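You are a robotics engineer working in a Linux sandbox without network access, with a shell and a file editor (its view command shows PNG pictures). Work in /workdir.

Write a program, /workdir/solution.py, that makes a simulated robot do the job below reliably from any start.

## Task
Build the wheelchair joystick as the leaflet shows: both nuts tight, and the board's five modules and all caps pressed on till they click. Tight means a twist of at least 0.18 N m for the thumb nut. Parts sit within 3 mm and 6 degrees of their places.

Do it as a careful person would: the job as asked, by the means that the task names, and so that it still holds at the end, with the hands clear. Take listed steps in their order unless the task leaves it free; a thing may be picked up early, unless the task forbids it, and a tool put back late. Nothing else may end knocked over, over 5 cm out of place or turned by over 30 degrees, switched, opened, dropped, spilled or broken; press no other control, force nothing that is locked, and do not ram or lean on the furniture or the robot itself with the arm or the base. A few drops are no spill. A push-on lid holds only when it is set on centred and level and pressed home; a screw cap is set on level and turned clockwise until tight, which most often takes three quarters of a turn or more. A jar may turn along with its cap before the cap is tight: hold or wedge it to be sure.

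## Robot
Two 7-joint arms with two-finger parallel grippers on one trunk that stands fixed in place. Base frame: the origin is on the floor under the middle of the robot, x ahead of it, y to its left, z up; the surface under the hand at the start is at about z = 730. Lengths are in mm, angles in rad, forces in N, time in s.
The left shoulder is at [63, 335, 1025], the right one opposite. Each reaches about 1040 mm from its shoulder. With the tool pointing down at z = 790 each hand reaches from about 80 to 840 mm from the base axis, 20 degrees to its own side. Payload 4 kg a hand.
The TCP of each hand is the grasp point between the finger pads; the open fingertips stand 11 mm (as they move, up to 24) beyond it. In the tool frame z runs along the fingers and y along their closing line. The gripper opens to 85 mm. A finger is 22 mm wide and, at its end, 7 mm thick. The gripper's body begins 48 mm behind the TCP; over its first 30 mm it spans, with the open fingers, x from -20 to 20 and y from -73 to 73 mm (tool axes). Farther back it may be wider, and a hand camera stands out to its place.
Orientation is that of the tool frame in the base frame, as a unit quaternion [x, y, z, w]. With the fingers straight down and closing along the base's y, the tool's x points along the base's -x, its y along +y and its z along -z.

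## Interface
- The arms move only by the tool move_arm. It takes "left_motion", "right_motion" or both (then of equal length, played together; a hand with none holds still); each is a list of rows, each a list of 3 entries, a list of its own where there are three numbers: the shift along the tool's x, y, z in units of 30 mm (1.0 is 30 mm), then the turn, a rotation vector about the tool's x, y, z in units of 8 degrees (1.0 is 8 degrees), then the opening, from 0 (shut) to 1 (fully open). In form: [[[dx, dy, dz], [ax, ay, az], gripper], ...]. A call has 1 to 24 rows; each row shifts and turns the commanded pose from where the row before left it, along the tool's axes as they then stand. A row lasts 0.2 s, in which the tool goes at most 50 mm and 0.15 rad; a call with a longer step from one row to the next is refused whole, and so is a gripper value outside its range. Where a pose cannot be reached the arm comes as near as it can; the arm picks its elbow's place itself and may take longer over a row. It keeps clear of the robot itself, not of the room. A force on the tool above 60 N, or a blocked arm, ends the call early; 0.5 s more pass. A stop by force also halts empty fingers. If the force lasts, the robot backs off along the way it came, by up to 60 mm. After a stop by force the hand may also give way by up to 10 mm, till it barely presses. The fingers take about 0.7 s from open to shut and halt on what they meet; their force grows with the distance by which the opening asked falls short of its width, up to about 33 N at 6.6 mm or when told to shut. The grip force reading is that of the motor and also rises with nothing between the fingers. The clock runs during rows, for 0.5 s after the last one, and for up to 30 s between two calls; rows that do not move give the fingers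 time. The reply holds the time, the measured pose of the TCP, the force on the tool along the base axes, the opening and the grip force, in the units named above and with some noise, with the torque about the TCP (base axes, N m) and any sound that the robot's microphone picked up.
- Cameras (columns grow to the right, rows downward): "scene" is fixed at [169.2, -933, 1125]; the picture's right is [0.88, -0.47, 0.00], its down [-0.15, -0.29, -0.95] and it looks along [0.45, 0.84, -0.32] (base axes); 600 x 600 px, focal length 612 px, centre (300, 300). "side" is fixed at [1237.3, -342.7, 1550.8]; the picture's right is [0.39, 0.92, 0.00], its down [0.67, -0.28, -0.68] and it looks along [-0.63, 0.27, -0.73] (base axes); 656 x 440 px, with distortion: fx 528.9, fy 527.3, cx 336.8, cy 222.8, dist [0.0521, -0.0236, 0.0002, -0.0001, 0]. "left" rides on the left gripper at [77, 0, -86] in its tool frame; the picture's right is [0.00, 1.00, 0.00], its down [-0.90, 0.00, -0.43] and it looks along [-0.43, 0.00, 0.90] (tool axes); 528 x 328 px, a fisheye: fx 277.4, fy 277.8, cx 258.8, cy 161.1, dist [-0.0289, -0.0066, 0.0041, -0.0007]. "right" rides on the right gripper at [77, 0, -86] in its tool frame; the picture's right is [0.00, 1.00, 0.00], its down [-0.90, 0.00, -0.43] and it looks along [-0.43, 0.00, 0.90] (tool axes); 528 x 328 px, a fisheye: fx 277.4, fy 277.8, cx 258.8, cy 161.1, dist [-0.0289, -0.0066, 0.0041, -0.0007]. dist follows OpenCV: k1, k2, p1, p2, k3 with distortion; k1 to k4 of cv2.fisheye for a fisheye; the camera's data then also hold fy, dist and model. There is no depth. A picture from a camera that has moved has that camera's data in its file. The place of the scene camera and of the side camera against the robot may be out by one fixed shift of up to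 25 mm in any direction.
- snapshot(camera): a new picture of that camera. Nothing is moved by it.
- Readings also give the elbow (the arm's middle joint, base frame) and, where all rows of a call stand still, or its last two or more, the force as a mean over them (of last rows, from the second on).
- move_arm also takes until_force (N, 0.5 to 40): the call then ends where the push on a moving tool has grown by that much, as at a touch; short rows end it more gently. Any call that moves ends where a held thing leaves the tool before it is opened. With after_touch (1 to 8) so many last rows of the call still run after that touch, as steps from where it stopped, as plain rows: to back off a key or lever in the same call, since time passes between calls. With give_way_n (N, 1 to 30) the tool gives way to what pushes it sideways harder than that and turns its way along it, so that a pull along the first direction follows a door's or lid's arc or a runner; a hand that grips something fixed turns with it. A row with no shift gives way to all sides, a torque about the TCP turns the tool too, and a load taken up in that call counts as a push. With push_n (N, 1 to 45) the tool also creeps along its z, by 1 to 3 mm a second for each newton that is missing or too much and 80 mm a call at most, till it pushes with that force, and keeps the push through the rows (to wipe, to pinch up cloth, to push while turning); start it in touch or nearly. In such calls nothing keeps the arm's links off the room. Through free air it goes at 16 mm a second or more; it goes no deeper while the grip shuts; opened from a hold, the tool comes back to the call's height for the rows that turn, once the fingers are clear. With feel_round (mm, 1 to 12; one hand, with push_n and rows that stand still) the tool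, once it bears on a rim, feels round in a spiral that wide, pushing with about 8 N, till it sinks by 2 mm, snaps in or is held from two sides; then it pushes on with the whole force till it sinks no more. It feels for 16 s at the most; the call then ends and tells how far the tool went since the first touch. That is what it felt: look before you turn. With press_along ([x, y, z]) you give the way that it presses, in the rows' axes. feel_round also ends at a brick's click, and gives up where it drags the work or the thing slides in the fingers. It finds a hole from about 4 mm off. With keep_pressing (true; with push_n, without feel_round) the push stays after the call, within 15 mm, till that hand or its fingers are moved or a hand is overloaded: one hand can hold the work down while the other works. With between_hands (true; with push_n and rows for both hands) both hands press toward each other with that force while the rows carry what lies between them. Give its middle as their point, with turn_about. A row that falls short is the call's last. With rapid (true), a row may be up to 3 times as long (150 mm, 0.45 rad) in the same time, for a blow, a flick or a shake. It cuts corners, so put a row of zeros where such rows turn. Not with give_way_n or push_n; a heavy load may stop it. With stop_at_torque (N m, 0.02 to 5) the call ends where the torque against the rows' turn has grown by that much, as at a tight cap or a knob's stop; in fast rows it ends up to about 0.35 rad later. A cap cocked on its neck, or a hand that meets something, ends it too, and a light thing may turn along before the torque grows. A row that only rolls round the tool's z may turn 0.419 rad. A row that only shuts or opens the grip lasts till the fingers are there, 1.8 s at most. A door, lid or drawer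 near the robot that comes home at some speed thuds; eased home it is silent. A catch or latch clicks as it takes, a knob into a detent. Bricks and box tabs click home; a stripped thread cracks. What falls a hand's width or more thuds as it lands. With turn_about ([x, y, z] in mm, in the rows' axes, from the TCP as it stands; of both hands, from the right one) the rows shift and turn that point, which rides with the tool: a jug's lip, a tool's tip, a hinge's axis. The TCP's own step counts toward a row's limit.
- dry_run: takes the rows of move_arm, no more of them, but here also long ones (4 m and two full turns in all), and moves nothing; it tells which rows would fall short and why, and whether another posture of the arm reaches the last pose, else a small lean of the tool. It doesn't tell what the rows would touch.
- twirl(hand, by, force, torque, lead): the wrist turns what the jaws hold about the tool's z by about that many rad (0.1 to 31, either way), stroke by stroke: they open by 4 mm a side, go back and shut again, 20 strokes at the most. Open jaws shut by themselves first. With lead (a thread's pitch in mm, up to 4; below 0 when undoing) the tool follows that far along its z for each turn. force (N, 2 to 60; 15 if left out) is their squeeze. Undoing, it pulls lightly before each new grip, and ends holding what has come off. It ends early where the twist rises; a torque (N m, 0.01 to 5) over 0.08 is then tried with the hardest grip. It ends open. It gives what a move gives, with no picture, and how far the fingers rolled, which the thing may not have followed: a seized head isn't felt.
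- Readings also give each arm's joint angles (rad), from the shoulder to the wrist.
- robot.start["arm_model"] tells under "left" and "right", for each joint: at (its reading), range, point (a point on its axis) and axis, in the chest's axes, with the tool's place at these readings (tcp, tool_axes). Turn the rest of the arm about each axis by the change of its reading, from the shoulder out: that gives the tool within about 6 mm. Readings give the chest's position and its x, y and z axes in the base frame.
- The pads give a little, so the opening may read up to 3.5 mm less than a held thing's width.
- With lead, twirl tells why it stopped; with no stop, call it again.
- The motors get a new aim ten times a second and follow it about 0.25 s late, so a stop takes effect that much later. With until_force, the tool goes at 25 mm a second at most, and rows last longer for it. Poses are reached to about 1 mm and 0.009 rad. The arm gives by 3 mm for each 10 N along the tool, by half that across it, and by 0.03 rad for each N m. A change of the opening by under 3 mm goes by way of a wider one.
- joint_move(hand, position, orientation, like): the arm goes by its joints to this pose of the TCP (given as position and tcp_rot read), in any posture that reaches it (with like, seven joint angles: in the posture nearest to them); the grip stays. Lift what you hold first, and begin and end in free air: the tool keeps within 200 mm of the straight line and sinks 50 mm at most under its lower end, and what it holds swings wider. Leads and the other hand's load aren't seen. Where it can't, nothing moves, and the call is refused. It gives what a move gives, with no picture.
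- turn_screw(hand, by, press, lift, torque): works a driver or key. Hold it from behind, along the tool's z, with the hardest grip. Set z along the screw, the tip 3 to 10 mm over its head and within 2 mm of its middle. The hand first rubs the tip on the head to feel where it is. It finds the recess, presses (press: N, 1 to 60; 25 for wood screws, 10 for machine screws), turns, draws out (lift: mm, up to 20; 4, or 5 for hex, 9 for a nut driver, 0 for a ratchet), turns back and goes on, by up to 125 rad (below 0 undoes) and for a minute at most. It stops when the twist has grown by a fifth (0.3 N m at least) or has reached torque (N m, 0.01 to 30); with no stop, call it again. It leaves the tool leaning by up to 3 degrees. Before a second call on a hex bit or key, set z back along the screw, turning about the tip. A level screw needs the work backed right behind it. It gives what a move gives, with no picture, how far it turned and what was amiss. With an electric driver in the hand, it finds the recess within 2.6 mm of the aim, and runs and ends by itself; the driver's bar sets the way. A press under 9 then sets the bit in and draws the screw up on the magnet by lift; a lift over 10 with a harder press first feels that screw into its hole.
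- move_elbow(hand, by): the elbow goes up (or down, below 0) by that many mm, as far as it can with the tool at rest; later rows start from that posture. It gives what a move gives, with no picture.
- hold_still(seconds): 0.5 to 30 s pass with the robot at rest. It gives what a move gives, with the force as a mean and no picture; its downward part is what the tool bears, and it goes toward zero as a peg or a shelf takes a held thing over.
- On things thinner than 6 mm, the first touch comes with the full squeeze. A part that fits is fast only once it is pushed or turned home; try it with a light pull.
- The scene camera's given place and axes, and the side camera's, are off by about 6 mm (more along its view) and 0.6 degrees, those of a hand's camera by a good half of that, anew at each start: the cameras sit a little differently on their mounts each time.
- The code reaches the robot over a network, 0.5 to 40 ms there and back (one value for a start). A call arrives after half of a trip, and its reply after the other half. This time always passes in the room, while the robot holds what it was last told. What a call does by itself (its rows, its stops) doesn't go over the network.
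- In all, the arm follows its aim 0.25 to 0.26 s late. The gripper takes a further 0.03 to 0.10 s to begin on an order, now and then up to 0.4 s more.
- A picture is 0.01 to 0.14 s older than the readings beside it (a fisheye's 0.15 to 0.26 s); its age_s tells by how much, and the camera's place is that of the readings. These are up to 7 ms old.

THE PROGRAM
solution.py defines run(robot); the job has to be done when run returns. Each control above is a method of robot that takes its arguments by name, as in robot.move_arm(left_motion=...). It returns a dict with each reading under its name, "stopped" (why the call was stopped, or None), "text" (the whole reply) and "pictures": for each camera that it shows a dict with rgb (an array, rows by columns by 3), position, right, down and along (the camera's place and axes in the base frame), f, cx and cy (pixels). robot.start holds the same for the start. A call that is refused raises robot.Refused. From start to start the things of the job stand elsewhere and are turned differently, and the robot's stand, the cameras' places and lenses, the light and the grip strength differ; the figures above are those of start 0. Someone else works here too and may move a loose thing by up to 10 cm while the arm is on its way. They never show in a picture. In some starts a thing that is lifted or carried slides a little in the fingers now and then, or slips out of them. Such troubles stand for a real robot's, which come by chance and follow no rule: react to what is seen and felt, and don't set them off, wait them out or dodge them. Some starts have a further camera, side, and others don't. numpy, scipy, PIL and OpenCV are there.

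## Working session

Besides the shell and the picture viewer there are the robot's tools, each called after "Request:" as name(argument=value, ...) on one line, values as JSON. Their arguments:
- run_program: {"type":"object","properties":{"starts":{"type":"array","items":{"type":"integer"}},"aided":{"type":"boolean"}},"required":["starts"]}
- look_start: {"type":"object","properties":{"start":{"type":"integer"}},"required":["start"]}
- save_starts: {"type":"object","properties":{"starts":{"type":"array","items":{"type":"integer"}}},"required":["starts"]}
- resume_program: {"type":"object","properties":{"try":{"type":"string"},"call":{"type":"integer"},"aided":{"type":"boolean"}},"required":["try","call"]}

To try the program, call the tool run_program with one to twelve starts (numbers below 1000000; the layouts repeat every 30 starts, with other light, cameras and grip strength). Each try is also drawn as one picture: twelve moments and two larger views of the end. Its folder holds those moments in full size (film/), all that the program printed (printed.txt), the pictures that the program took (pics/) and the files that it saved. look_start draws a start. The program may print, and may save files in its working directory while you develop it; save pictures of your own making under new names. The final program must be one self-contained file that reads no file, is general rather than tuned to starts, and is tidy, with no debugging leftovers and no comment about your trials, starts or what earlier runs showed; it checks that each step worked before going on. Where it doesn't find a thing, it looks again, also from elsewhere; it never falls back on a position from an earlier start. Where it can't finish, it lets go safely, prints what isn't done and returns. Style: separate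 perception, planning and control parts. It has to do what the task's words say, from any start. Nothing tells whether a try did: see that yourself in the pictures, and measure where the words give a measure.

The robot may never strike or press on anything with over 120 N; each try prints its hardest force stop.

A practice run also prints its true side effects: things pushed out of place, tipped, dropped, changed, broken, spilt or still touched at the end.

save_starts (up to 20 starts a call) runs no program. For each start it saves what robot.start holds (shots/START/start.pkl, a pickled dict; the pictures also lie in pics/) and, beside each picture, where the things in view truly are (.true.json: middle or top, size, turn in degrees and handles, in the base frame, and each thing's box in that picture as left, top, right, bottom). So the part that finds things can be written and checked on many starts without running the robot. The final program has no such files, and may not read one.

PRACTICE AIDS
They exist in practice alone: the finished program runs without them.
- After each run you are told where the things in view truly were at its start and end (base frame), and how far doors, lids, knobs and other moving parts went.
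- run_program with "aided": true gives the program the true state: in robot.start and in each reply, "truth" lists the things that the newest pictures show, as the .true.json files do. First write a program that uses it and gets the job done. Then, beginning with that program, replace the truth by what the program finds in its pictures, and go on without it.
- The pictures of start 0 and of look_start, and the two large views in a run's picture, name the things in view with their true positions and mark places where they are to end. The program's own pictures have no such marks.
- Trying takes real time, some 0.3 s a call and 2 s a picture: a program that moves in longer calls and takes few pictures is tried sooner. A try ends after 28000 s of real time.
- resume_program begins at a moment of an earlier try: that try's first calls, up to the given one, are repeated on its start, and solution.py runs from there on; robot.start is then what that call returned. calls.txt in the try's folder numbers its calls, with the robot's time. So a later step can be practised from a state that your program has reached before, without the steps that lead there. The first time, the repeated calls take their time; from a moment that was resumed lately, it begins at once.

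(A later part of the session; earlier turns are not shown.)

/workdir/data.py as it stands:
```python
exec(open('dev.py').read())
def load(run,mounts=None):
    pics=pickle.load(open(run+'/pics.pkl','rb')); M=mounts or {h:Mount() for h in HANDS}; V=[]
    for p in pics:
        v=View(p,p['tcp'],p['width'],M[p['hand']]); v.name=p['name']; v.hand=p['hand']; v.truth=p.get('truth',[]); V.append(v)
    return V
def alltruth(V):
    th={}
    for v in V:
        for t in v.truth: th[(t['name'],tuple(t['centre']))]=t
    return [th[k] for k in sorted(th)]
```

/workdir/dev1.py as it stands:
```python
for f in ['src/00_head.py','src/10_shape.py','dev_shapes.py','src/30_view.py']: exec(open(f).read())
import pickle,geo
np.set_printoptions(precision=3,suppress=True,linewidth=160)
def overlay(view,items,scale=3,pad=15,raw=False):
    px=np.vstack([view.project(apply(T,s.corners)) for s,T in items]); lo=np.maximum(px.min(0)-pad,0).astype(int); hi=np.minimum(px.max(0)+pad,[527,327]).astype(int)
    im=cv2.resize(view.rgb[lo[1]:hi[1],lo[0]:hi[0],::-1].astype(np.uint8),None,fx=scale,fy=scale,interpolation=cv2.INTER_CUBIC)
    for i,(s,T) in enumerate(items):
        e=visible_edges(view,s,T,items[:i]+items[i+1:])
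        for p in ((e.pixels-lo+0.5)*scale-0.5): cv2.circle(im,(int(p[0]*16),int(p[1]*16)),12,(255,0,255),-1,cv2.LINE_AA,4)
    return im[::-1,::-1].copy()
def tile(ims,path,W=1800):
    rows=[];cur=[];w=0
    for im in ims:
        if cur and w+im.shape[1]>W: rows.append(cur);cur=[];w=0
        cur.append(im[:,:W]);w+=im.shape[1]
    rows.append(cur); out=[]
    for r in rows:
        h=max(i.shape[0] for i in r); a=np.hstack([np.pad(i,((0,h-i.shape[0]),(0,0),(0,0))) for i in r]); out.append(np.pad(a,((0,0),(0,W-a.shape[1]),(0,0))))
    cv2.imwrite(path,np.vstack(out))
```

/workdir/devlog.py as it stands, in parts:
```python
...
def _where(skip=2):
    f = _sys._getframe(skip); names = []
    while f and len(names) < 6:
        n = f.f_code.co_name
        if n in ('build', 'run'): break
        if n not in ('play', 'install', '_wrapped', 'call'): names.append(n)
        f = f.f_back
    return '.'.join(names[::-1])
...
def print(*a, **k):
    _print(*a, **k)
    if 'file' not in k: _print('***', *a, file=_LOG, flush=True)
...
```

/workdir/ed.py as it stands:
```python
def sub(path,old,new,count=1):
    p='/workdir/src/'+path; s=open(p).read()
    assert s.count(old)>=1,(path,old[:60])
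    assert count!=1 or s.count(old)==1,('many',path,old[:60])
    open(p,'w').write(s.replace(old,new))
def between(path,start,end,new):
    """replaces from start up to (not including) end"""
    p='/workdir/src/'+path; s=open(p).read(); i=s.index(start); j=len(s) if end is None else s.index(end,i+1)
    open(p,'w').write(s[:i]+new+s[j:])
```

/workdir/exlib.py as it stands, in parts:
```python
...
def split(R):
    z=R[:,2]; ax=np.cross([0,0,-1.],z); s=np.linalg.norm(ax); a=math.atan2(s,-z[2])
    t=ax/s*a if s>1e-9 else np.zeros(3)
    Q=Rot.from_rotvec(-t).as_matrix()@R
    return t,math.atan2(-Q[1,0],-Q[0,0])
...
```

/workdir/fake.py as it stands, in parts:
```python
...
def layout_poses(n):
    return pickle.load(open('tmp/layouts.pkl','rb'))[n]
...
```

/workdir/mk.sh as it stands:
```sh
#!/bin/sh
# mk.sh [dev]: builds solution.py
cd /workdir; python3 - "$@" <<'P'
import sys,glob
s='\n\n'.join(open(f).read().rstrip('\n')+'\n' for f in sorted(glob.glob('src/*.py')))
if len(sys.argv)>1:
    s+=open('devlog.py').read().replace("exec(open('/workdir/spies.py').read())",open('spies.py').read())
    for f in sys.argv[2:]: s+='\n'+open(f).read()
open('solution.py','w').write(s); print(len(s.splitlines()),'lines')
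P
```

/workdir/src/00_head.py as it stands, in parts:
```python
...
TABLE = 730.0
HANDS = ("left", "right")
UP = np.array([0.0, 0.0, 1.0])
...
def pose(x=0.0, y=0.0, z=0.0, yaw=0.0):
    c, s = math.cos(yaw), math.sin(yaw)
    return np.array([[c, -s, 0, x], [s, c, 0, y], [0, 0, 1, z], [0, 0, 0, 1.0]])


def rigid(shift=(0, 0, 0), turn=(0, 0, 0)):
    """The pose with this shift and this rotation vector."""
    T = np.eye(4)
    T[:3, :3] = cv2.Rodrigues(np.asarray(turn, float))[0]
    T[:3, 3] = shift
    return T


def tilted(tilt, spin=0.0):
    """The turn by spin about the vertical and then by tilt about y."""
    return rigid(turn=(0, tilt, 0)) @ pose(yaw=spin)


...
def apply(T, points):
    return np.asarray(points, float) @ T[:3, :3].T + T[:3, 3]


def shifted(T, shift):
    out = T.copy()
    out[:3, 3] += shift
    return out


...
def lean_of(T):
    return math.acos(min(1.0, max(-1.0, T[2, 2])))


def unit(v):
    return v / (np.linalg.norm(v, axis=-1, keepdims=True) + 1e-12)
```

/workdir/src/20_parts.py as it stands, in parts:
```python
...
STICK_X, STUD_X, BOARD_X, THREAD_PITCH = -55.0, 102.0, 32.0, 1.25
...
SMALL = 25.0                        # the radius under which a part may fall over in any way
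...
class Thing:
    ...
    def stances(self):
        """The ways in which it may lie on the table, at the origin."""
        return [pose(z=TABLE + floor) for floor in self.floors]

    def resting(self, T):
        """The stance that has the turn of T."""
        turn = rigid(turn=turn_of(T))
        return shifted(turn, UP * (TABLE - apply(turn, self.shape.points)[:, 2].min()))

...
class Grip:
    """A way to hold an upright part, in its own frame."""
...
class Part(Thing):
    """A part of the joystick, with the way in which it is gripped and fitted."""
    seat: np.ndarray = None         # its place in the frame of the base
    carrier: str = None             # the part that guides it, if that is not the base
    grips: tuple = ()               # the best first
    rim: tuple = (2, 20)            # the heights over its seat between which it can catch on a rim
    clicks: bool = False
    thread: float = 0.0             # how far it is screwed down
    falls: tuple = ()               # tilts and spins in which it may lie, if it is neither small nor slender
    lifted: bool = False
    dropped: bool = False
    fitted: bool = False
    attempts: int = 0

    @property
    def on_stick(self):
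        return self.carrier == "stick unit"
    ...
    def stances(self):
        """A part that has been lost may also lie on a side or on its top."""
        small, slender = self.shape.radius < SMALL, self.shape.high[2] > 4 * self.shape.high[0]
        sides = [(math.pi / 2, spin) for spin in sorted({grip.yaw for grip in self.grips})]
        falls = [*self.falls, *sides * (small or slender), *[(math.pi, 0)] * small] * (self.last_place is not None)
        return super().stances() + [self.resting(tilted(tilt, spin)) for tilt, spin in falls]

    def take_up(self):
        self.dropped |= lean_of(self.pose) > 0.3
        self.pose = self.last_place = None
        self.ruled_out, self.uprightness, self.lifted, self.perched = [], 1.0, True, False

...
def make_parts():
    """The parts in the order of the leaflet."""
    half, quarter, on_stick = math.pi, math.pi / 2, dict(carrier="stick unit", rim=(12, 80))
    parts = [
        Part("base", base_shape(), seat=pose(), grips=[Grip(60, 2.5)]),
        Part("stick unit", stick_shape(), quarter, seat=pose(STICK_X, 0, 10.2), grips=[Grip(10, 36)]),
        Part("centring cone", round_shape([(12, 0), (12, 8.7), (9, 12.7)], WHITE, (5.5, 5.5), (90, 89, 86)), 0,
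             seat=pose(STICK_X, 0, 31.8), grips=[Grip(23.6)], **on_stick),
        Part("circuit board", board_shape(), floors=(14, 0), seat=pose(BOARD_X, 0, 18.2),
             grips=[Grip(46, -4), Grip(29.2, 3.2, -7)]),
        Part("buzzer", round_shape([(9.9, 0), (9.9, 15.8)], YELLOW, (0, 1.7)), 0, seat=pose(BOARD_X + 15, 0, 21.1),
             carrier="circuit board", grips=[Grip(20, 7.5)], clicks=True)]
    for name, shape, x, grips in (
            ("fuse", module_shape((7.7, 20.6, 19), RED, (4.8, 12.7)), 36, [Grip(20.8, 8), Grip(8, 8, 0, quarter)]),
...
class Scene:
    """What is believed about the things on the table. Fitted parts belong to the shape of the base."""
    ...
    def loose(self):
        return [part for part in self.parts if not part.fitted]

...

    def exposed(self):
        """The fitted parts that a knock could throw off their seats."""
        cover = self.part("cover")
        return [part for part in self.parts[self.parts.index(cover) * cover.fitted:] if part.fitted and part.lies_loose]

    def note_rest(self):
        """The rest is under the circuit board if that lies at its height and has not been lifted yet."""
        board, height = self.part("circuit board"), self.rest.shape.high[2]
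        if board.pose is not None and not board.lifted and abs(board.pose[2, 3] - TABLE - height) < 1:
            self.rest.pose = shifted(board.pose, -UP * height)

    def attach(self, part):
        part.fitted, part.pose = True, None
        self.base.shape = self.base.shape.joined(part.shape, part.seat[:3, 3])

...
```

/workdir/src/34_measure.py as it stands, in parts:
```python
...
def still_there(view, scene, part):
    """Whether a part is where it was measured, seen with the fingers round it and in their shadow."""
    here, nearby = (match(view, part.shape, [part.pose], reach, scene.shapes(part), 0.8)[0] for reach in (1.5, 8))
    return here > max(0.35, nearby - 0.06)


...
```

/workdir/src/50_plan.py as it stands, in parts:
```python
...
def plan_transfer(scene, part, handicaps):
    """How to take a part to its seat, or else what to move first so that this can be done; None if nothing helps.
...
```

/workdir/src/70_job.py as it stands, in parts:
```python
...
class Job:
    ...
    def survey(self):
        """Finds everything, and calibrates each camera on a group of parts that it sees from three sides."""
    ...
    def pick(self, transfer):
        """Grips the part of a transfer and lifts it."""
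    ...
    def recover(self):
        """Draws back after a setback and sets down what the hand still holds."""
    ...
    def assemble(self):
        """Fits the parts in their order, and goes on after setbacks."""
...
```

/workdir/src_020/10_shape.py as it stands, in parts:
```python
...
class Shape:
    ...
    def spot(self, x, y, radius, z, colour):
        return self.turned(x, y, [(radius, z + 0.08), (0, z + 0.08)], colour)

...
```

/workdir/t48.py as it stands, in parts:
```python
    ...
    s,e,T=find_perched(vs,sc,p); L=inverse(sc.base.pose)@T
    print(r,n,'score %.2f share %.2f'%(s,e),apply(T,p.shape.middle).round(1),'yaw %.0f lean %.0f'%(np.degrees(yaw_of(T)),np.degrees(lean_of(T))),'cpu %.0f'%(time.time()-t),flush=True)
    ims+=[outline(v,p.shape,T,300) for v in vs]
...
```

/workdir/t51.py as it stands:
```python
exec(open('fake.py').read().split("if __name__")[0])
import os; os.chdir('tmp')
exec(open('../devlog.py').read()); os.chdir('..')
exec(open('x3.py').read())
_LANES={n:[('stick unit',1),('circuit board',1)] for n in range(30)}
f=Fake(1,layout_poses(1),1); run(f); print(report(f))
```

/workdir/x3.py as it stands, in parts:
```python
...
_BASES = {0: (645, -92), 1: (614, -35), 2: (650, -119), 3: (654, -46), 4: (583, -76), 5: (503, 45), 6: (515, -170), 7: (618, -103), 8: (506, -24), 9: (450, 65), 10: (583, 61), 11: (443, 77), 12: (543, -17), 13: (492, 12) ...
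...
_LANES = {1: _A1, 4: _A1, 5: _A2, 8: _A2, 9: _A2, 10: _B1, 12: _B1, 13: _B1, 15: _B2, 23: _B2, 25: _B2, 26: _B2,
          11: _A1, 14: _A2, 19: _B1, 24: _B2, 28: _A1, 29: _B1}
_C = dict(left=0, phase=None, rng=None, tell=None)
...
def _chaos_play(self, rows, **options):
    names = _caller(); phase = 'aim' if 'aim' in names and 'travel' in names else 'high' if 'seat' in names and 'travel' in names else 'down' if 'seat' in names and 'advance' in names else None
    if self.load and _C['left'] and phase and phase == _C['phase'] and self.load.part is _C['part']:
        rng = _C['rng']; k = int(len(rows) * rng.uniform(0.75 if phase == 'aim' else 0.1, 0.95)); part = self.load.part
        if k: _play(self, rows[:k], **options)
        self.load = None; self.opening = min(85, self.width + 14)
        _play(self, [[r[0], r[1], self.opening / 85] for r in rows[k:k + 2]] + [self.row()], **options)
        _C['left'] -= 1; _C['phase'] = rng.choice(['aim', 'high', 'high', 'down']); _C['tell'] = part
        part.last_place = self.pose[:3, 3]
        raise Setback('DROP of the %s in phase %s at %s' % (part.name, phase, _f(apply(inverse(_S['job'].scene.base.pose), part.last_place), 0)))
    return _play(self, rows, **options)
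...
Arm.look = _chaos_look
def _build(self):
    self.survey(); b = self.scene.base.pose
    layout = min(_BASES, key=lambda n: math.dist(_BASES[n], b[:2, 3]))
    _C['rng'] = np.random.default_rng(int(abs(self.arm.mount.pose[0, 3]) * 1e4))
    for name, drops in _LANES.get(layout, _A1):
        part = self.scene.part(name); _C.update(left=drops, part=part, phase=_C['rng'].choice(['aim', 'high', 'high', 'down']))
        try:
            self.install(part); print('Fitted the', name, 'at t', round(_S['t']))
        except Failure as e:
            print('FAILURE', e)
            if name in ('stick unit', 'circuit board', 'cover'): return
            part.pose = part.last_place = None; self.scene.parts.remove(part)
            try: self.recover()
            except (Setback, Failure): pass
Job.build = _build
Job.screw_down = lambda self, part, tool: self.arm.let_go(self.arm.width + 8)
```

View /workdir/tmp/a.png

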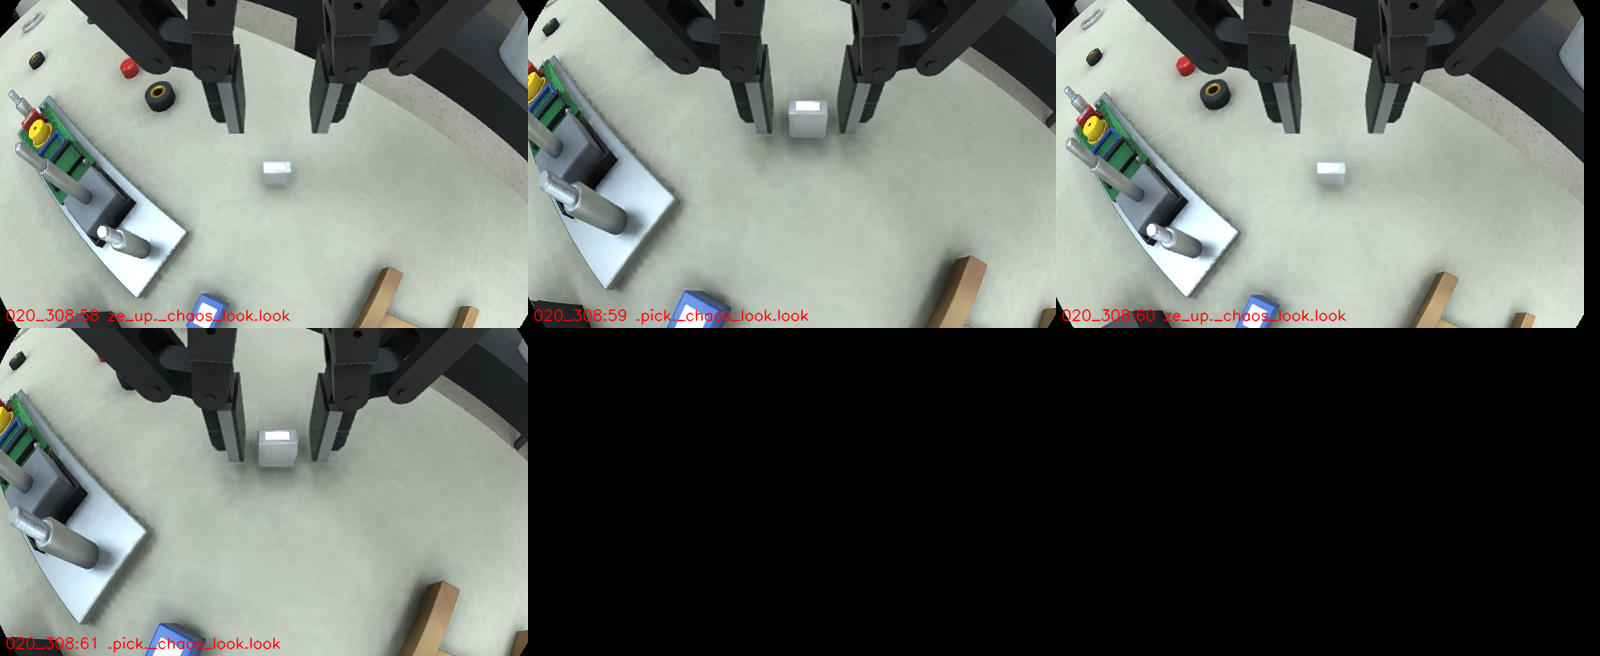

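```bash
cd /workdir && export OMP_NUM_THREADS=1 OPENBLAS_NUM_THREADS=1 && cat > e1.py <<'E'
from ed import *
sub('34_measure.py',"    return here > max(0.35, nearby - 0.06)","    return here > 0.25 and nearby < max(0.65, here + 0.06)")
between('20_parts.py','    def exposed(self):','    def note_rest','''    def exposed(self):
        """The fitted parts that a knock could throw off their seats."""
        cover = self.part("cover")
        if cover.fitted:
            return [] if self.part("first thumb nut").fitted else [cover]
        return [part for part in self.parts if part.fitted and part.lies_loose]

''')
E
python3 e1.py
python3 - <<'E'
s=open('/workdir/x3.py').read()
s=s.replace("part.last_place = self.pose[:3, 3]\n","part.last_place = self.pose[:3, 3]; part.dropped = True\n")
i=s.index("def _build(self):"); j=s.index("Job.build = _build")
s=s[:i]+'''_advance = Job.advance_part
def _chaos_advance(self, part):
    if part is not _C.get('part'):
        _C.update(left=_C['drops'].pop(part.name, 0), part=part, phase=_C['rng'].choice(['aim', 'high', 'high', 'down']))
    return _advance(self, part)
Job.advance_part = _chaos_advance
def _build(self):
    self.survey(); b = self.scene.base.pose
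    layout = min(_BASES, key=lambda n: math.dist(_BASES[n], b[:2, 3]))
    _C['rng'] = np.random.default_rng(int(abs(self.arm.mount.pose[0, 3]) * 1e4))
    lane = dict(_LANES.get(layout, _A1)); _C['drops'] = dict(lane); sc = self.scene; loose = sc.loose
    def waiting():
        if _sys._getframe(1).f_code.co_name == 'assemble': return [p for p in loose() if p is sc.base or p.name in lane]
        return loose()
    sc.loose = waiting
    while True:
        try:
            self.assemble(); return
        except Failure as e:
            part = _C['part']; print('FAILURE', e)
            if part.name in ('stick unit', 'circuit board', 'cover'): return
            del lane[part.name]; part.pose = part.last_place = None
            try: self.recover()
            except (Setback, Failure): pass
'''+s[j:]
open('/workdir/x3.py','w').write(s)
s=open('/workdir/devlog.py').read()
s=s.replace("if n in ('build', 'run'): break","if n in ('build', '_build', 'run', 'assemble'): break").replace("('play', 'install', '_wrapped', 'call')","('play', 'advance_part', '_wrapped', 'call', '<genexpr>', '_chaos_play', '_chaos_look', '_chaos_advance')")
open('/workdir/devlog.py','w').write(s)
E
cat fake.py | head -150; (time python3 fake.py 2 > tmp/f.txt 2>&1) 2>&1 | grep real & python3 t51.py > tmp/g.txt 2>&1; wait; tail -30 tmp/f.txt tmp/g.txt | cut -c1-200
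```

```text
"""Kinematic stand-in for the robot (development only)."""
exec(open('data.py').read())
CAM=geo.start(0)['pictures']['left']
class Refused(Exception): pass
class Fake:
    Refused=Refused
    def __init__(s,layout,poses,seed=0,events=None):
        s.rng=np.random.default_rng(seed); st=geo.start(layout); s.t=0; s.snaps=0; s.events=events or {}
        s.T={h:rigid(st[h+'_position'],Rotation.from_quat(st[h+'_tcp_rot']).as_rotvec()) for h in HANDS}
        s.roll={h:math.pi-SIDES[h]*st[h+'_joint angles'][6] for h in HANDS}
        s.roll={h:s.roll[h]+wrap(roll_of(h,s.T[h])-s.roll[h]) for h in HANDS}
        s.w={h:85. for h in HANDS}; s.held={h:None for h in HANDS}; s.torque=0
        s.sc=Scene(); s.all=s.sc.parts+[s.sc.rest,s.sc.leaflet]
        for p in s.all: p.pose=poses[p.name].copy(); p.on=False; p.angle=0; p.snapped=False
        s.M={h:Mount() for h in HANDS}
        for h in HANDS: s.M[h].pose=s.M[h].pose@rigid(s.rng.normal(0,[1.5,1.5,3]),s.rng.normal(0,0.004,3))
        s.start=s.reply(); s.hits={}; s.carried=0; s.lifts=0
    def reply(s,stopped=None,heard=()):
        r={'stopped':stopped,'text':'\n'.join('heard: '+x for x in heard),'t':s.t,'pictures':{}}
        for h in HANDS:
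            r.update({h+'_position':s.T[h][:3,3].round(1).tolist(),h+'_tcp_rot':Rotation.from_matrix(s.T[h][:3,:3]).as_quat().round(3).tolist(),h+'_gripper_width':s.w[h],
                h+'_grip_force':30.0,h+'_joint angles':[0]*5+[1.0]+[SIDES[h]*(math.pi-s.roll[h])],h+'_wrist_torque':[0,0,s.torque],h+'_wrist_force':[0,0,0]})
        return r
    def seat_of(s,p):
        for q in s.sc.parts[1:]:
            if q is p or (q.thread and p.thread):
                S=s.sc.base.pose@q.seat
                if math.dist(S[:2,3],p.pose[:2,3])<3: return S
    def support(s,p):
        S=s.seat_of(p)
        if S is not None: return S[2,3]+p.thread*(1-min(1,p.angle/38.7))
        if p.name=='circuit board' and math.dist(p.pose[:2,3],s.sc.rest.pose[:2,3])<10: return TABLE+14
        return TABLE
    def put(s,p,T):
        if p is s.sc.base:
            for q in s.sc.parts:
                if q.on: q.pose=T@inverse(p.pose)@q.pose
        p.pose=T
    def move_arm(s,left_motion=None,right_motion=None,until_force=None,stop_at_torque=None,**kw):
        h='left' if left_motion else 'right'; rows=left_motion or right_motion; assert 1<=len(rows)<=24; heard=[]; s.t+=0.5
        for d,a,g in rows:
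            d=np.array(d)*30; a=np.radians(np.array(a)*8); assert 0<=g<=1 and np.linalg.norm(d)<=50 and np.linalg.norm(a)<=(0.419 if not a[:2].any() and not d.any() else 0.15),(d,a)
            s.t+=max(0.2,np.linalg.norm(d)/25 if until_force else 0); T0=s.T[h]; T=T0@rigid(d,a)
            if s.held[h] and g*85>s.w[h]+1:
                p=s.held[h][0]; s.held[h]=None; s.torque=0; z=s.support(p)
                if p.pose[2,2]>0.9 and p.pose[2,3]-z>2: print('   FAKE dropped',p.name,p.pose[2,3]-z)
                s.put(p,pose(*p.pose[:2,3],z,yaw_of(p.pose)) if p.pose[2,2]>0.9 else shifted(p.resting(p.pose),[*p.pose[:2,3],0])); p.on=s.seat_of(p) is not None
            if not s.held[h]:
                w0=s.w[h]; s.w[h]=g*85
                for p in s.sc.parts:
                    H=inverse(T0)@p.pose
                    if np.linalg.norm(H[:3,3])>90: continue
                    P=apply(H,p.shape.edges(apply(inverse(H),[300,0,0]))[0]); P=P[(abs(P[:,0])<11)&((abs(P[:,1])<w0/2+8)|(p.name!="handle"))&(P[:,2]<finger_tip(max(0,w0-14))-0.2)&(P[:,2]>-12)]
                    if len(P)>3 and abs(P[:,1]).max()<w0/2+1 and g*85<np.ptp(P[:,1]) and (not p.on or p.thread or np.ptp(P[:,1])>15):
                        wd=np.ptp(P[:,1]); wd=min([gr.width for gr in p.grips if abs(gr.width-wd)<(2.5 if p.name!='gaiter' else 20)] or [wd])
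                        H[1,3]-=(P[:,1].max()+P[:,1].min())/2; s.held[h]=(p,H); s.w[h]=wd; p.on=False; s.lifts+=1; s.carried=0; break
            w=np.linalg.norm(wrist_of(h,T))
            if w>725 or w<250: s.hits['reach %s'%h]=round(w)
            s.roll[h]+=wrap(roll_of(h,T)-s.roll[h])
            if not -0.1<s.roll[h]<6.38: s.hits['roll %s'%h]=round(s.roll[h],2)
            s.T[h]=T; bodies=hand_bodies(s.w[h]); p=None
            if s.held[h]:
                p,H=s.held[h]; s.put(p,T@H); s.carried+=np.linalg.norm(d)
                ev=s.events.get(s.lifts)
                if ev and s.carried>ev[1]:
                    del s.events[s.lifts]
                    if ev[0]=='slip':
                        s.held[h]=None; s.w[h]=0; s.put(p,pose(*p.pose[:2,3],TABLE,yaw_of(p.pose))@(ev[2] if len(ev)>2 else np.eye(4))); print('   FAKE slip',p.name); return s.reply('the held thing left the tool')
                    if ev[0]=='slide': s.held[h]=(p,ev[2]@H); print('   FAKE slide',p.name)
                    if ev[0]=='base': s.put(s.sc.base,s.sc.base.pose@ev[2]); print('   FAKE base moved')
                if p.thread and s.seat_of(p) is not None and not d.any() and p.pose[2,3]<s.support(p)+1:
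                    p.angle+=a[2]; s.held[h]=(p,inverse(T)@shifted(p.pose,UP*(s.support(p)-p.pose[2,3]))); s.torque=0.3*(p.angle>38.7)
                    if s.torque and stop_at_torque: return s.reply('torque')
                under=s.support(p)-min(p.pose[2,3],p.pose[2,3] if p.pose[2,2]>0.95 else apply(p.pose,p.shape.points)[:,2].min())
                if under>0 and d.any() and T[2,3]<T0[2,3]:
                    s.T[h]=shifted(T,UP*under); s.put(p,s.T[h]@H)
                    if not until_force: s.hits['ram '+p.name]=under
                    elif until_force>10 and p.clicks: heard=['snap']; p.snapped=True
                    if until_force: return s.reply('force',heard)
                if s.seat_of(p) is None and p.pose[2,3]>s.support(p)+3: bodies=bodies+[(p.shape,H)]
            for q in s.all:
                if q is not p and not(p is s.sc.base and q.on) and not (getattr(q,'thread',0) and q.on and s.w[h]<26) and clearance(bodies,s.T[h],[(q.shape,q.pose)],0.3)<0.3: s.hits['hit %s %s'%(q.name,p.name if p else '')]=round(s.t)
            o='left' if h=='right' else 'right'
            if np.linalg.norm((s.T[h]-s.T[o])[:2,3])<170: s.hits['arms']=round(s.t)
        return s.reply(None,heard)
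    def twirl(s,hand,**kw):
        s.held[hand]=None; s.w[hand]=33; s.torque=0; return s.reply('the twist at the wrist rose to the torque asked for')
    def joint_move(s,hand,position,orientation,like):
        s.T[hand]=rigid(position,Rotation.from_quat(orientation).as_rotvec()); s.roll[hand]=roll_of(hand,s.T[hand]); return s.reply()
    def snapshot(s,camera):
        h=camera; s.snaps+=1; C=s.T[h]@Mount().pose
        pic=dict(CAM,right=C[:3,0],down=C[:3,1],along=C[:3,2],position=C[:3,3]); v=View(pic,s.T[h][:3,3],s.w[h],s.M[h])
        sc=[(hand_shape(round(s.w[h])),s.T[h])]+[(p.shape,p.pose) for p in s.all if p is not s.sc.leaflet]+[(SHEET,s.sc.leaflet.pose)]
        im=blur(draw(v,sc)[0],0.8)*1.02+s.rng.normal(0,2,(328,528,3)); pic['rgb']=np.clip(im,0,255).astype(np.uint8)
        return {'pictures':{h:pic}}
SHEET=Shape().box((0,3),span(420),(0,297),(150,150,160)).finish()
def layout_poses(n):
    return pickle.load(open('tmp/layouts.pkl','rb'))[n]
def report(f):
    bad=[]
    for p in f.sc.parts[1:]:
        S=f.seat_of(p)
        if S is None or abs(p.pose[2,3]-S[2,3])>1 or (p.clicks and not p.snapped) or (p.period and abs(wrap(yaw_of(p.pose)-yaw_of(S),p.period))>0.05): bad.append(p.name)
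    return 't %.0f snaps %d lifts %d bad %s hits %s'%(f.t,f.snaps,f.lifts,bad,f.hits)
if __name__=='__main__':
    for n in map(int,sys.argv[1:]):
        t=time.time(); f=Fake(n,layout_poses(n),n); run(f); print('LAYOUT',n,'cpu %.0f'%(time.time()-t),report(f),flush=True)
real	0m6.058stail: option used in invalid context -- 3
```

```bash
cd /workdir && for f in tmp/f.txt tmp/g.txt; do tail -n 25 $f | cut -c1-200; done; cat dev.py
```

```text
  File "/workdir/fake.py", line 107, in <module>
    t=time.time(); f=Fake(n,layout_poses(n),n); run(f); print('LAYOUT',n,'cpu %.0f'%(time.time()-t),report(f),flush=True)
                                                ~~~^^^
  File "/workdir/src/70_job.py", line 465, in run
    job.build()
    ~~~~~~~~~^^
  File "/workdir/src/70_job.py", line 448, in build
    self.survey()
    ~~~~~~~~~~~^^
  File "/workdir/src/70_job.py", line 73, in survey
    self.search_table(views)
    ~~~~~~~~~~~~~~~~~^^^^^^^
  File "/workdir/src/70_job.py", line 67, in search_table
    search(table, scene, [part for part in scene.loose() if part.pose is None])
    ~~~~~~^^^^^^^^^^^^^^^^^^^^^^^^^^^^^^^^^^^^^^^^^^^^^^^^^^^^^^^^^^^^^^^^^^^^^
  File "/workdir/src/32_find.py", line 227, in search
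    for score, T in guesses_for(table, thing, known):
                    ~~~~~~~~~~~^^^^^^^^^^^^^^^^^^^^^
  File "/workdir/src/32_find.py", line 211, in guesses_for
    for rank, stance in enumerate(thing.stances()):
                                  ~~~~~~~~~~~~~^^
  File "/workdir/src/20_parts.py", line 178, in stances
    falls = [*self.falls, *sides * (small or slender), *[(math.pi, 0)] * small] * (self.last_place is not None)
                           ~~~~~~^~~~~~~~~~~~~~~~~~~~
TypeError: can't multiply sequence by non-int of type 'numpy.bool'
  File "<string>", line 69, in run
  File "/workdir/src/70_job.py", line 465, in run
    job.build()
    ~~~~~~~~~^^
  File "<string>", line 42, in _build
  File "/workdir/src/70_job.py", line 73, in survey
    self.search_table(views)
    ~~~~~~~~~~~~~~~~~^^^^^^^
  File "/workdir/src/70_job.py", line 67, in search_table
    search(table, scene, [part for part in scene.loose() if part.pose is None])
    ~~~~~~^^^^^^^^^^^^^^^^^^^^^^^^^^^^^^^^^^^^^^^^^^^^^^^^^^^^^^^^^^^^^^^^^^^^^
  File "<string>", line 46, in _wrapped
  File "/workdir/src/32_find.py", line 227, in search
    for score, T in guesses_for(table, thing, known):
                    ~~~~~~~~~~~^^^^^^^^^^^^^^^^^^^^^
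  File "/workdir/src/32_find.py", line 211, in guesses_for
    for rank, stance in enumerate(thing.stances()):
                                  ~~~~~~~~~~~~~^^
  File "/workdir/src/20_parts.py", line 178, in stances
    falls = [*self.falls, *sides * (small or slender), *[(math.pi, 0)] * small] * (self.last_place is not None)
                           ~~~~~~^~~~~~~~~~~~~~~~~~~~
TypeError: can't multiply sequence by non-int of type 'numpy.bool'

time 19 calls 12 pics 6 cpu 6
t 19 snaps 6 lifts 0 bad ['stick unit', 'centring cone', 'circuit board', 'buzzer', 'fuse', 'radio module', 'display', 'relay', 'cover', 'first thumb nut', 'second thumb nut', 'blue cap', 'red cap', '
import glob as _g
for f in sorted(_g.glob('/workdir/src/*.py')): exec(compile(open(f).read(),f,'exec'))
import pickle,geo,time,sys
np.set_printoptions(precision=3,suppress=True,linewidth=160)
_s=open('/workdir/dev1.py').read(); exec(_s[_s.index('def overlay'):])
NAMES={'joystick base':'base','joystick cover':'cover','plug-in fuse':'fuse','stick gaiter':'gaiter','goalpost handle':'handle'}
def tpose(t): return pose(*t['centre'][:2],t['foot_top_z'][0],np.radians(t['yaw']))
def allpx(v): 
    U,V=np.meshgrid(np.arange(528.),np.arange(328.)); return np.stack([U,V],-1)
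def draw(v,scene):
    px=allpx(v); d,c,o=render(scene,v.eye,v.rays(px.reshape(-1,2))); return c.reshape(328,528,3),o.reshape(328,528)
```

```bash
cd /workdir && export OMP_NUM_THREADS=1 OPENBLAS_NUM_THREADS=1 && cat > e1.py <<'E'
from ed import *
between('20_parts.py','''        small, slender = self.shape.radius < SMALL''','''    def take_up''','''        if self.last_place is None:
            return super().stances()
        falls = list(self.falls)
        if self.shape.radius < SMALL:
            falls = [(math.pi / 2, spin) for spin in sorted({grip.yaw for grip in self.grips})] + [(math.pi, 0)]
        return super().stances() + [self.resting(tilted(tilt, spin)) for tilt, spin in falls]

''')
sub('20_parts.py','''seat=pose(STICK_X, 0, 10.2), grips=[Grip(10, 36)]),''','''seat=pose(STICK_X, 0, 10.2), grips=[Grip(10, 36)],
             falls=[(quarter, 0)]),''')
sub('20_parts.py',"in which it may lie, if it is neither small nor slender","in which it may come to lie, if it is not small")
E
python3 e1.py; python3 -c "
exec(open('dev.py').read())
for p in make_parts(): print(p.name, round(p.shape.radius,1), p.shape.high)
"; diff <(grep -n "def stances" -A8 src_020/20_parts.py | tail -9) /dev/null;  (time python3 fake.py 2 > tmp/f.txt 2>&1) 2>&1 | grep real & python3 t51.py > tmp/g.txt 2>&1; wait; for f in tmp/f.txt tmp/g.txt; do tail -n 25 $f | cut -c1-200; done
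```

```text
base 127.7 [119.8  29.8  61. ]
stick unit 54.1 [17.85 17.85 94.  ]
centring cone 14.6 [12.    11.993 12.78 ]
circuit board 66.3 [61.  23.   7.6]
buzzer 13.7 [ 9.9    9.866 15.88 ]
fuse 15.3 [ 3.85 10.3  19.05]
radio module 14.9 [ 3.85  8.85 20.75]
display 24.5 [10.9  15.9  28.05]
relay 17.7 [ 7.9  11.85 18.75]
cover 126.3 [119.8  29.8  45. ]
first thumb nut 15.4 [12.7   12.675 13.68 ]
second thumb nut 15.4 [12.7   12.675 13.68 ]
blue cap 12.3 [ 8.9    8.891 14.   ]
red cap 12.3 [ 8.9    8.891 14.   ]
green cap 12.3 [ 8.9    8.891 14.   ]
yellow cap 12.3 [ 8.9    8.891 14.   ]
gaiter 29.6 [24.   24.   31.08]
gaiter ring 28.6 [27. 27. 11.]
handle 48.7 [13.  42.5 36. ]
handle cap 14.3 [ 9.8    9.767 18.   ]
1,9d0
< 166:    def stances(self):
< 167-        """A small or slender part that has been lost may also lie on a side or on its top."""
< 168-        small, slender, fallen = self.shape.radius < SMALL, self.shape.high[2] > 4 * self.shape.high[0], []
< 169-        if self.last_place is not None and (small or slender):
< 170-            fallen += [(math.pi / 2, yaw) for yaw in sorted({grip.yaw for grip in self.grips})]
< 171-            fallen += [(math.pi, 0)] if small else []
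< 172-        return super().stances() + [self.resting(rigid(turn=(0, tilt, 0)) @ pose(yaw=yaw)) for tilt, yaw in fallen]
< 173-
< 174-    def tumbles(self):
real	4m48.678s
Fitted the stick unit.
Fitted the centring cone.
Fitted the circuit board.
Fitted the buzzer.
Fitted the fuse.
Fitted the radio module.
Fitted the display.
Fitted the relay.
Fitted the cover.
Fitted the first thumb nut.
Fitted the second thumb nut.
Fitted the blue cap.
Fitted the red cap.
Fitted the green cap.
Fitted the yellow cap.
Fitted the gaiter.
Fitted the gaiter ring.
Fitted the handle.
Fitted the handle cap.
The joystick is built.
LAYOUT 2 cpu 287 t 934 snaps 103 lifts 74 bad [] hits {}
   FAKE dropped stick unit 28.05818663391483
Setback: DROP of the stick unit in phase down at [-55 0 91].
Fitted the stick unit.
   FAKE dropped circuit board 65.89892845040936
Setback: DROP of the circuit board in phase down at [32 0 94].
Fitted the circuit board.
The joystick is built.
time 144 calls 88 pics 31 cpu 91
t 144 snaps 31 lifts 2 bad ['centring cone', 'buzzer', 'fuse', 'radio module', 'display', 'relay', 'cover', 'first thumb nut', 'second thumb nut', 'blue cap', 'red cap', 'green cap', 'yellow cap', 'ga
```

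```bash
cd /workdir && export OMP_NUM_THREADS=1 OPENBLAS_NUM_THREADS=1 && cat t35.py; cat > t55.py <<'E'
exec(open('fake.py').read().split("if __name__")[0])
for n in (5,10):
    P=layout_poses(n)
    for name in ('cover','handle','gaiter','stick unit','display'):
        sc=Scene()
        for p in (*sc.parts,sc.rest,sc.leaflet): p.pose=P[p.name].copy()
        sc.area=cv2.convexHull(np.float32([p.pose[:2,3] for p in sc.parts]))
        part=sc.part(name)
        for p in sc.parts[1:sc.parts.index(part)]: sc.attach(p)
        part.last_place=part.pose[:3,3]; T0=part.pose
        for st in part.stances()[1:]:
            part.pose=pose(*T0[:2,3],0,0.7)@st; out=[]; t=time.time()
            for k in range(5):
                tr=plan_transfer(sc,part,dict.fromkeys(HANDS,0))
                if tr is None: out.append('NONE'); break
                if tr.spot is None: out.append('seat'); break
                lo=apply(tr.spot.place,tr.part.shape.points)[:,2].min()-TABLE
                out.append('%s %s w%.1f lean %.0f->%.0f low %.0f tool tilt %.0f->%.0f'%(tr.part.name[:6],tr.hand[0],tr.width,np.degrees(lean_of(tr.part.pose)),np.degrees(lean_of(tr.spot.place)),lo,np.degrees(np.arccos(-tr.pick.tool[2,2])),np.degrees(np.arccos(-tr.spot.tool[2,2]))))
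                T=tr.spot.place
                # falls to the nearest stance
                best=min(tr.part.stances(),key=lambda S:np.linalg.norm(S[2,:3]-T[2,:3]))
                ax=np.cross(T[:3,:3]@best[2,:3],UP); ang=np.arctan2(np.linalg.norm(ax),(T[:3,:3]@best[2,:3])[2])
                tr.part.pose=shifted(tr.part.resting(rigid(turn=unit(ax)*ang)@T),[*T[:2,3],0])
            print(n,name,'lean %.0f'%np.degrees(lean_of(st)),out,'%.0fs'%(time.time()-t),flush=True)
E
python3 t55.py 2>&1 | cut -c1-330
```

```text
exec(open('dev.py').read())
L=pickle.load(open('tmp/layouts30.pkl','rb'))
class J(Job):
    def __init__(s): s.scene=Scene(); s.arm=type('A',(),dict(hand='right'))()
def scene_for(n):
    j=J(); sc=j.scene
    for p in sc.parts+[sc.rest,sc.leaflet]: p.pose=L[n][p.name].copy()
    sc.area=cv2.convexHull(np.float32([p.pose[:2,3] for p in sc.parts])); return j
if __name__=='__main__' and sys.argv[0]=='t35.py':
  for n in map(int,sys.argv[1:]):
    j=scene_for(n); sc=j.scene; out=[]; t0=time.time()
    for p in sc.parts[1:]:
        for k in range(5):
            try: t=j.plan(p,0.5)
            except Setback: out.append('NOWAY %s %s'%(p.name,p.pose[:2,3].round())); break
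            j.arm.hand=t.hand
            if t.spot is None:
                if t.pick.cost>3: out.append('dear %s %.1f'%(p.name,t.pick.cost))
                break
            if t.part is not p and k: out.append('LOOP %s %s %.2f'%(p.name,p.pose[:2,3].round(),yaw_of(p.pose))); break
            out.append('%s%s'%(t.part.name,'(%.1f)'%t.pick.cost if t.pick.cost>3 else '')); t.part.pose=t.spot.place
        sc.attach(p)
    print(n,'%.0fs'%(time.time()-t0),out,flush=True)
Traceback (most recent call last):
  File "/workdir/t55.py", line 3, in <module>
    P=layout_poses(n)
  File "<string>", line 98, in layout_poses
KeyError: 5
```

```bash
cd /workdir && export OMP_NUM_THREADS=1 OPENBLAS_NUM_THREADS=1 && sed -i "s/P=layout_poses(n)/P=pickle.load(open('tmp\/layouts30.pkl','rb'))[n]/" t55.py && (python3 t35.py 0 2 3 7 17 18 21 22 6 27 > tmp/b.txt 2>&1 &) ; python3 t55.py 2>&1 | cut -c1-330; cat tmp/b.txt | cut -c1-250
```

```text
/workdir/t55.py:18: RuntimeWarning: invalid value encountered in arccos
  out.append('%s %s w%.1f lean %.0f->%.0f low %.0f tool tilt %.0f->%.0f'%(tr.part.name[:6],tr.hand[0],tr.width,np.degrees(lean_of(tr.part.pose)),np.degrees(lean_of(tr.spot.place)),lo,np.degrees(np.arccos(-tr.pick.tool[2,2])),np.degrees(np.arccos(-tr.spot.tool[2,2]))))
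5 cover lean 90 ['cover l w37.1 lean 90->33 low 0 tool tilt nan->57', 'seat'] 3s
5 cover lean 90 ['cover l w37.1 lean 90->33 low 0 tool tilt nan->57', 'seat'] 3s
5 cover lean 177 ['cover l w59.6 lean 177->103 low 27 tool tilt 0->77', 'cover l w37.1 lean 90->33 low 0 tool tilt nan->57', 'seat'] 8s
5 handle lean 90 ['handle r w12.1 lean 90->33 low 14 tool tilt 0->57', 'seat'] 2s
5 handle lean 180 ['handle r w26.0 lean 180->103 low 38 tool tilt 0->77', 'handle r w26.0 lean 180->103 low 38 tool tilt 0->77', 'handle r w26.0 lean 180->103 low 38 tool tilt 0->77', 'handle r w26.0 lean 180->103 low 38 tool tilt 0->77', 'handle r w26.0 lean 180->103 low 38 tool tilt 0->77'] 8s
5 gaiter lean 118 ['gaiter r w34.9 lean 118->118 low 0 tool tilt 0->nan', 'gaiter r w34.9 lean 118->28 low 0 tool tilt 32->58', 'seat'] 5s
5 gaiter lean 180 ['gaiter r w34.9 lean 180->90 low 0 tool tilt 32->58', 'seat'] 3s
5 stick unit lean 90 ['stick  l w10.0 lean 90->90 low 0 tool tilt 0->0', 'stick  l w10.0 lean 90->0 low 0 tool tilt 32->58', 'seat'] 1s
5 display lean 90 ['displa l w32.0 lean 90->0 low 0 tool tilt 32->58', 'seat'] 4s
5 display lean 90 ['displa l w22.0 lean 90->0 low 0 tool tilt 32->58', 'seat'] 4s
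5 display lean 180 ['displa l w32.0 lean 180->90 low 0 tool tilt 32->58', 'displa l w32.0 lean 90->90 low 0 tool tilt 20->20', 'displa r w32.0 lean 90->0 low 0 tool tilt 32->58', 'seat'] 5s
10 cover lean 90 ['cover l w37.1 lean 90->90 low 0 tool tilt 20->20', 'cover l w37.0 lean 90->90 low 0 tool tilt 0->0', 'cover l w37.0 lean 90->90 low 0 tool tilt 0->0', 'cover l w37.0 lean 90->90 low 0 tool tilt 0->0', 'cover l w37.0 lean 90->90 low 0 tool tilt 0->0'] 92s
10 cover lean 90 ['cover l w37.1 lean 90->90 low 0 tool tilt 20->20', 'cover l w37.0 lean 90->90 low 0 tool tilt 0->0', 'cover l w37.0 lean 90->90 low 0 tool tilt 0->0', 'cover l w37.0 lean 90->90 low 0 tool tilt 0->0', 'cover l w37.0 lean 90->90 low 0 tool tilt 0->0'] 87s
10 cover lean 177 ['cover l w59.6 lean 177->103 low 27 tool tilt 0->77', 'cover l w37.1 lean 90->90 low 0 tool tilt 20->20', 'cover l w37.1 lean 90->90 low 0 tool tilt nan->nan', 'cover l w37.1 lean 90->90 low 0 tool tilt 0->0', 'cover l w37.1 lean 90->90 low 0 tool tilt 0->nan'] 68s
10 handle lean 90 ['handle r w12.1 lean 90->33 low 14 tool tilt 0->57', 'seat'] 0s
10 handle lean 180 ['handle r w26.0 lean 180->103 low 38 tool tilt 0->77', 'handle l w26.0 lean 180->103 low 38 tool tilt 0->77', 'handle r w26.0 lean 180->103 low 38 tool tilt 0->77', 'handle l w26.0 lean 180->103 low 38 tool tilt 0->77', 'handle r w26.0 lean 180->103 low 38 tool tilt 0->77'] 5s
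10 gaiter lean 118 ['gaiter r w34.9 lean 118->118 low 0 tool tilt 0->nan', 'gaiter l w34.9 lean 118->28 low 0 tool tilt 32->58', 'seat'] 2s
10 gaiter lean 180 ['gaiter r w34.9 lean 180->90 low 0 tool tilt 32->58', 'gaiter r w34.9 lean 180->90 low 0 tool tilt 32->58', 'gaiter r w34.9 lean 118->118 low 0 tool tilt nan->nan', 'gaiter l w34.9 lean 118->28 low 0 tool tilt 32->58', 'seat'] 4s
10 stick unit lean 90 ['stick  l w10.0 lean 90->0 low 0 tool tilt 32->58', 'seat'] 0s
10 display lean 90 ['displa l w32.0 lean 90->0 low 0 tool tilt 32->58', 'seat'] 1s
10 display lean 90 ['displa l w22.0 lean 90->0 low 0 tool tilt 32->58', 'seat'] 1s
10 display lean 180 ['displa l w22.0 lean 180->90 low 0 tool tilt 32->58', 'displa r w22.0 lean 90->0 low 0 tool tilt 32->58', 'seat'] 3s
0 50s ['base', 'circuit board', 'buzzer', 'fuse', 'radio module', 'cover', 'red cap', 'yellow cap', 'gaiter']
2 38s ['centring cone', 'circuit board', 'fuse', 'radio module', 'relay', 'cover', 'green cap', 'yellow cap']
3 61s ['circuit board', 'buzzer', 'radio module', 'display', 'relay', 'cover', 'second thumb nut', 'gaiter ring', 'handle(3.1)']
7 53s ['circuit board', 'fuse', 'radio module', 'display', 'cover', 'first thumb nut', 'blue cap', 'yellow cap']
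17 29s ['base', 'centring cone', 'circuit board', 'buzzer', 'cover', 'green cap', 'handle cap']
18 34s ['base', 'cover(3.6)', 'handle']
21 41s ['display', 'relay', 'gaiter', 'handle', 'handle cap']
```

```bash
cd /workdir && cp -r src src_021 && ./mk.sh dev && cat tmp/b.txt | tail -3 | cut -c1-250
```

```text
2400 lines
18 34s ['base', 'cover(3.6)', 'handle']
21 41s ['display', 'relay', 'gaiter', 'handle', 'handle cap']
22 52s ['circuit board', 'buzzer', 'radio module', 'display', 'relay', 'cover', 'second thumb nut', 'green cap', 'yellow cap']
```

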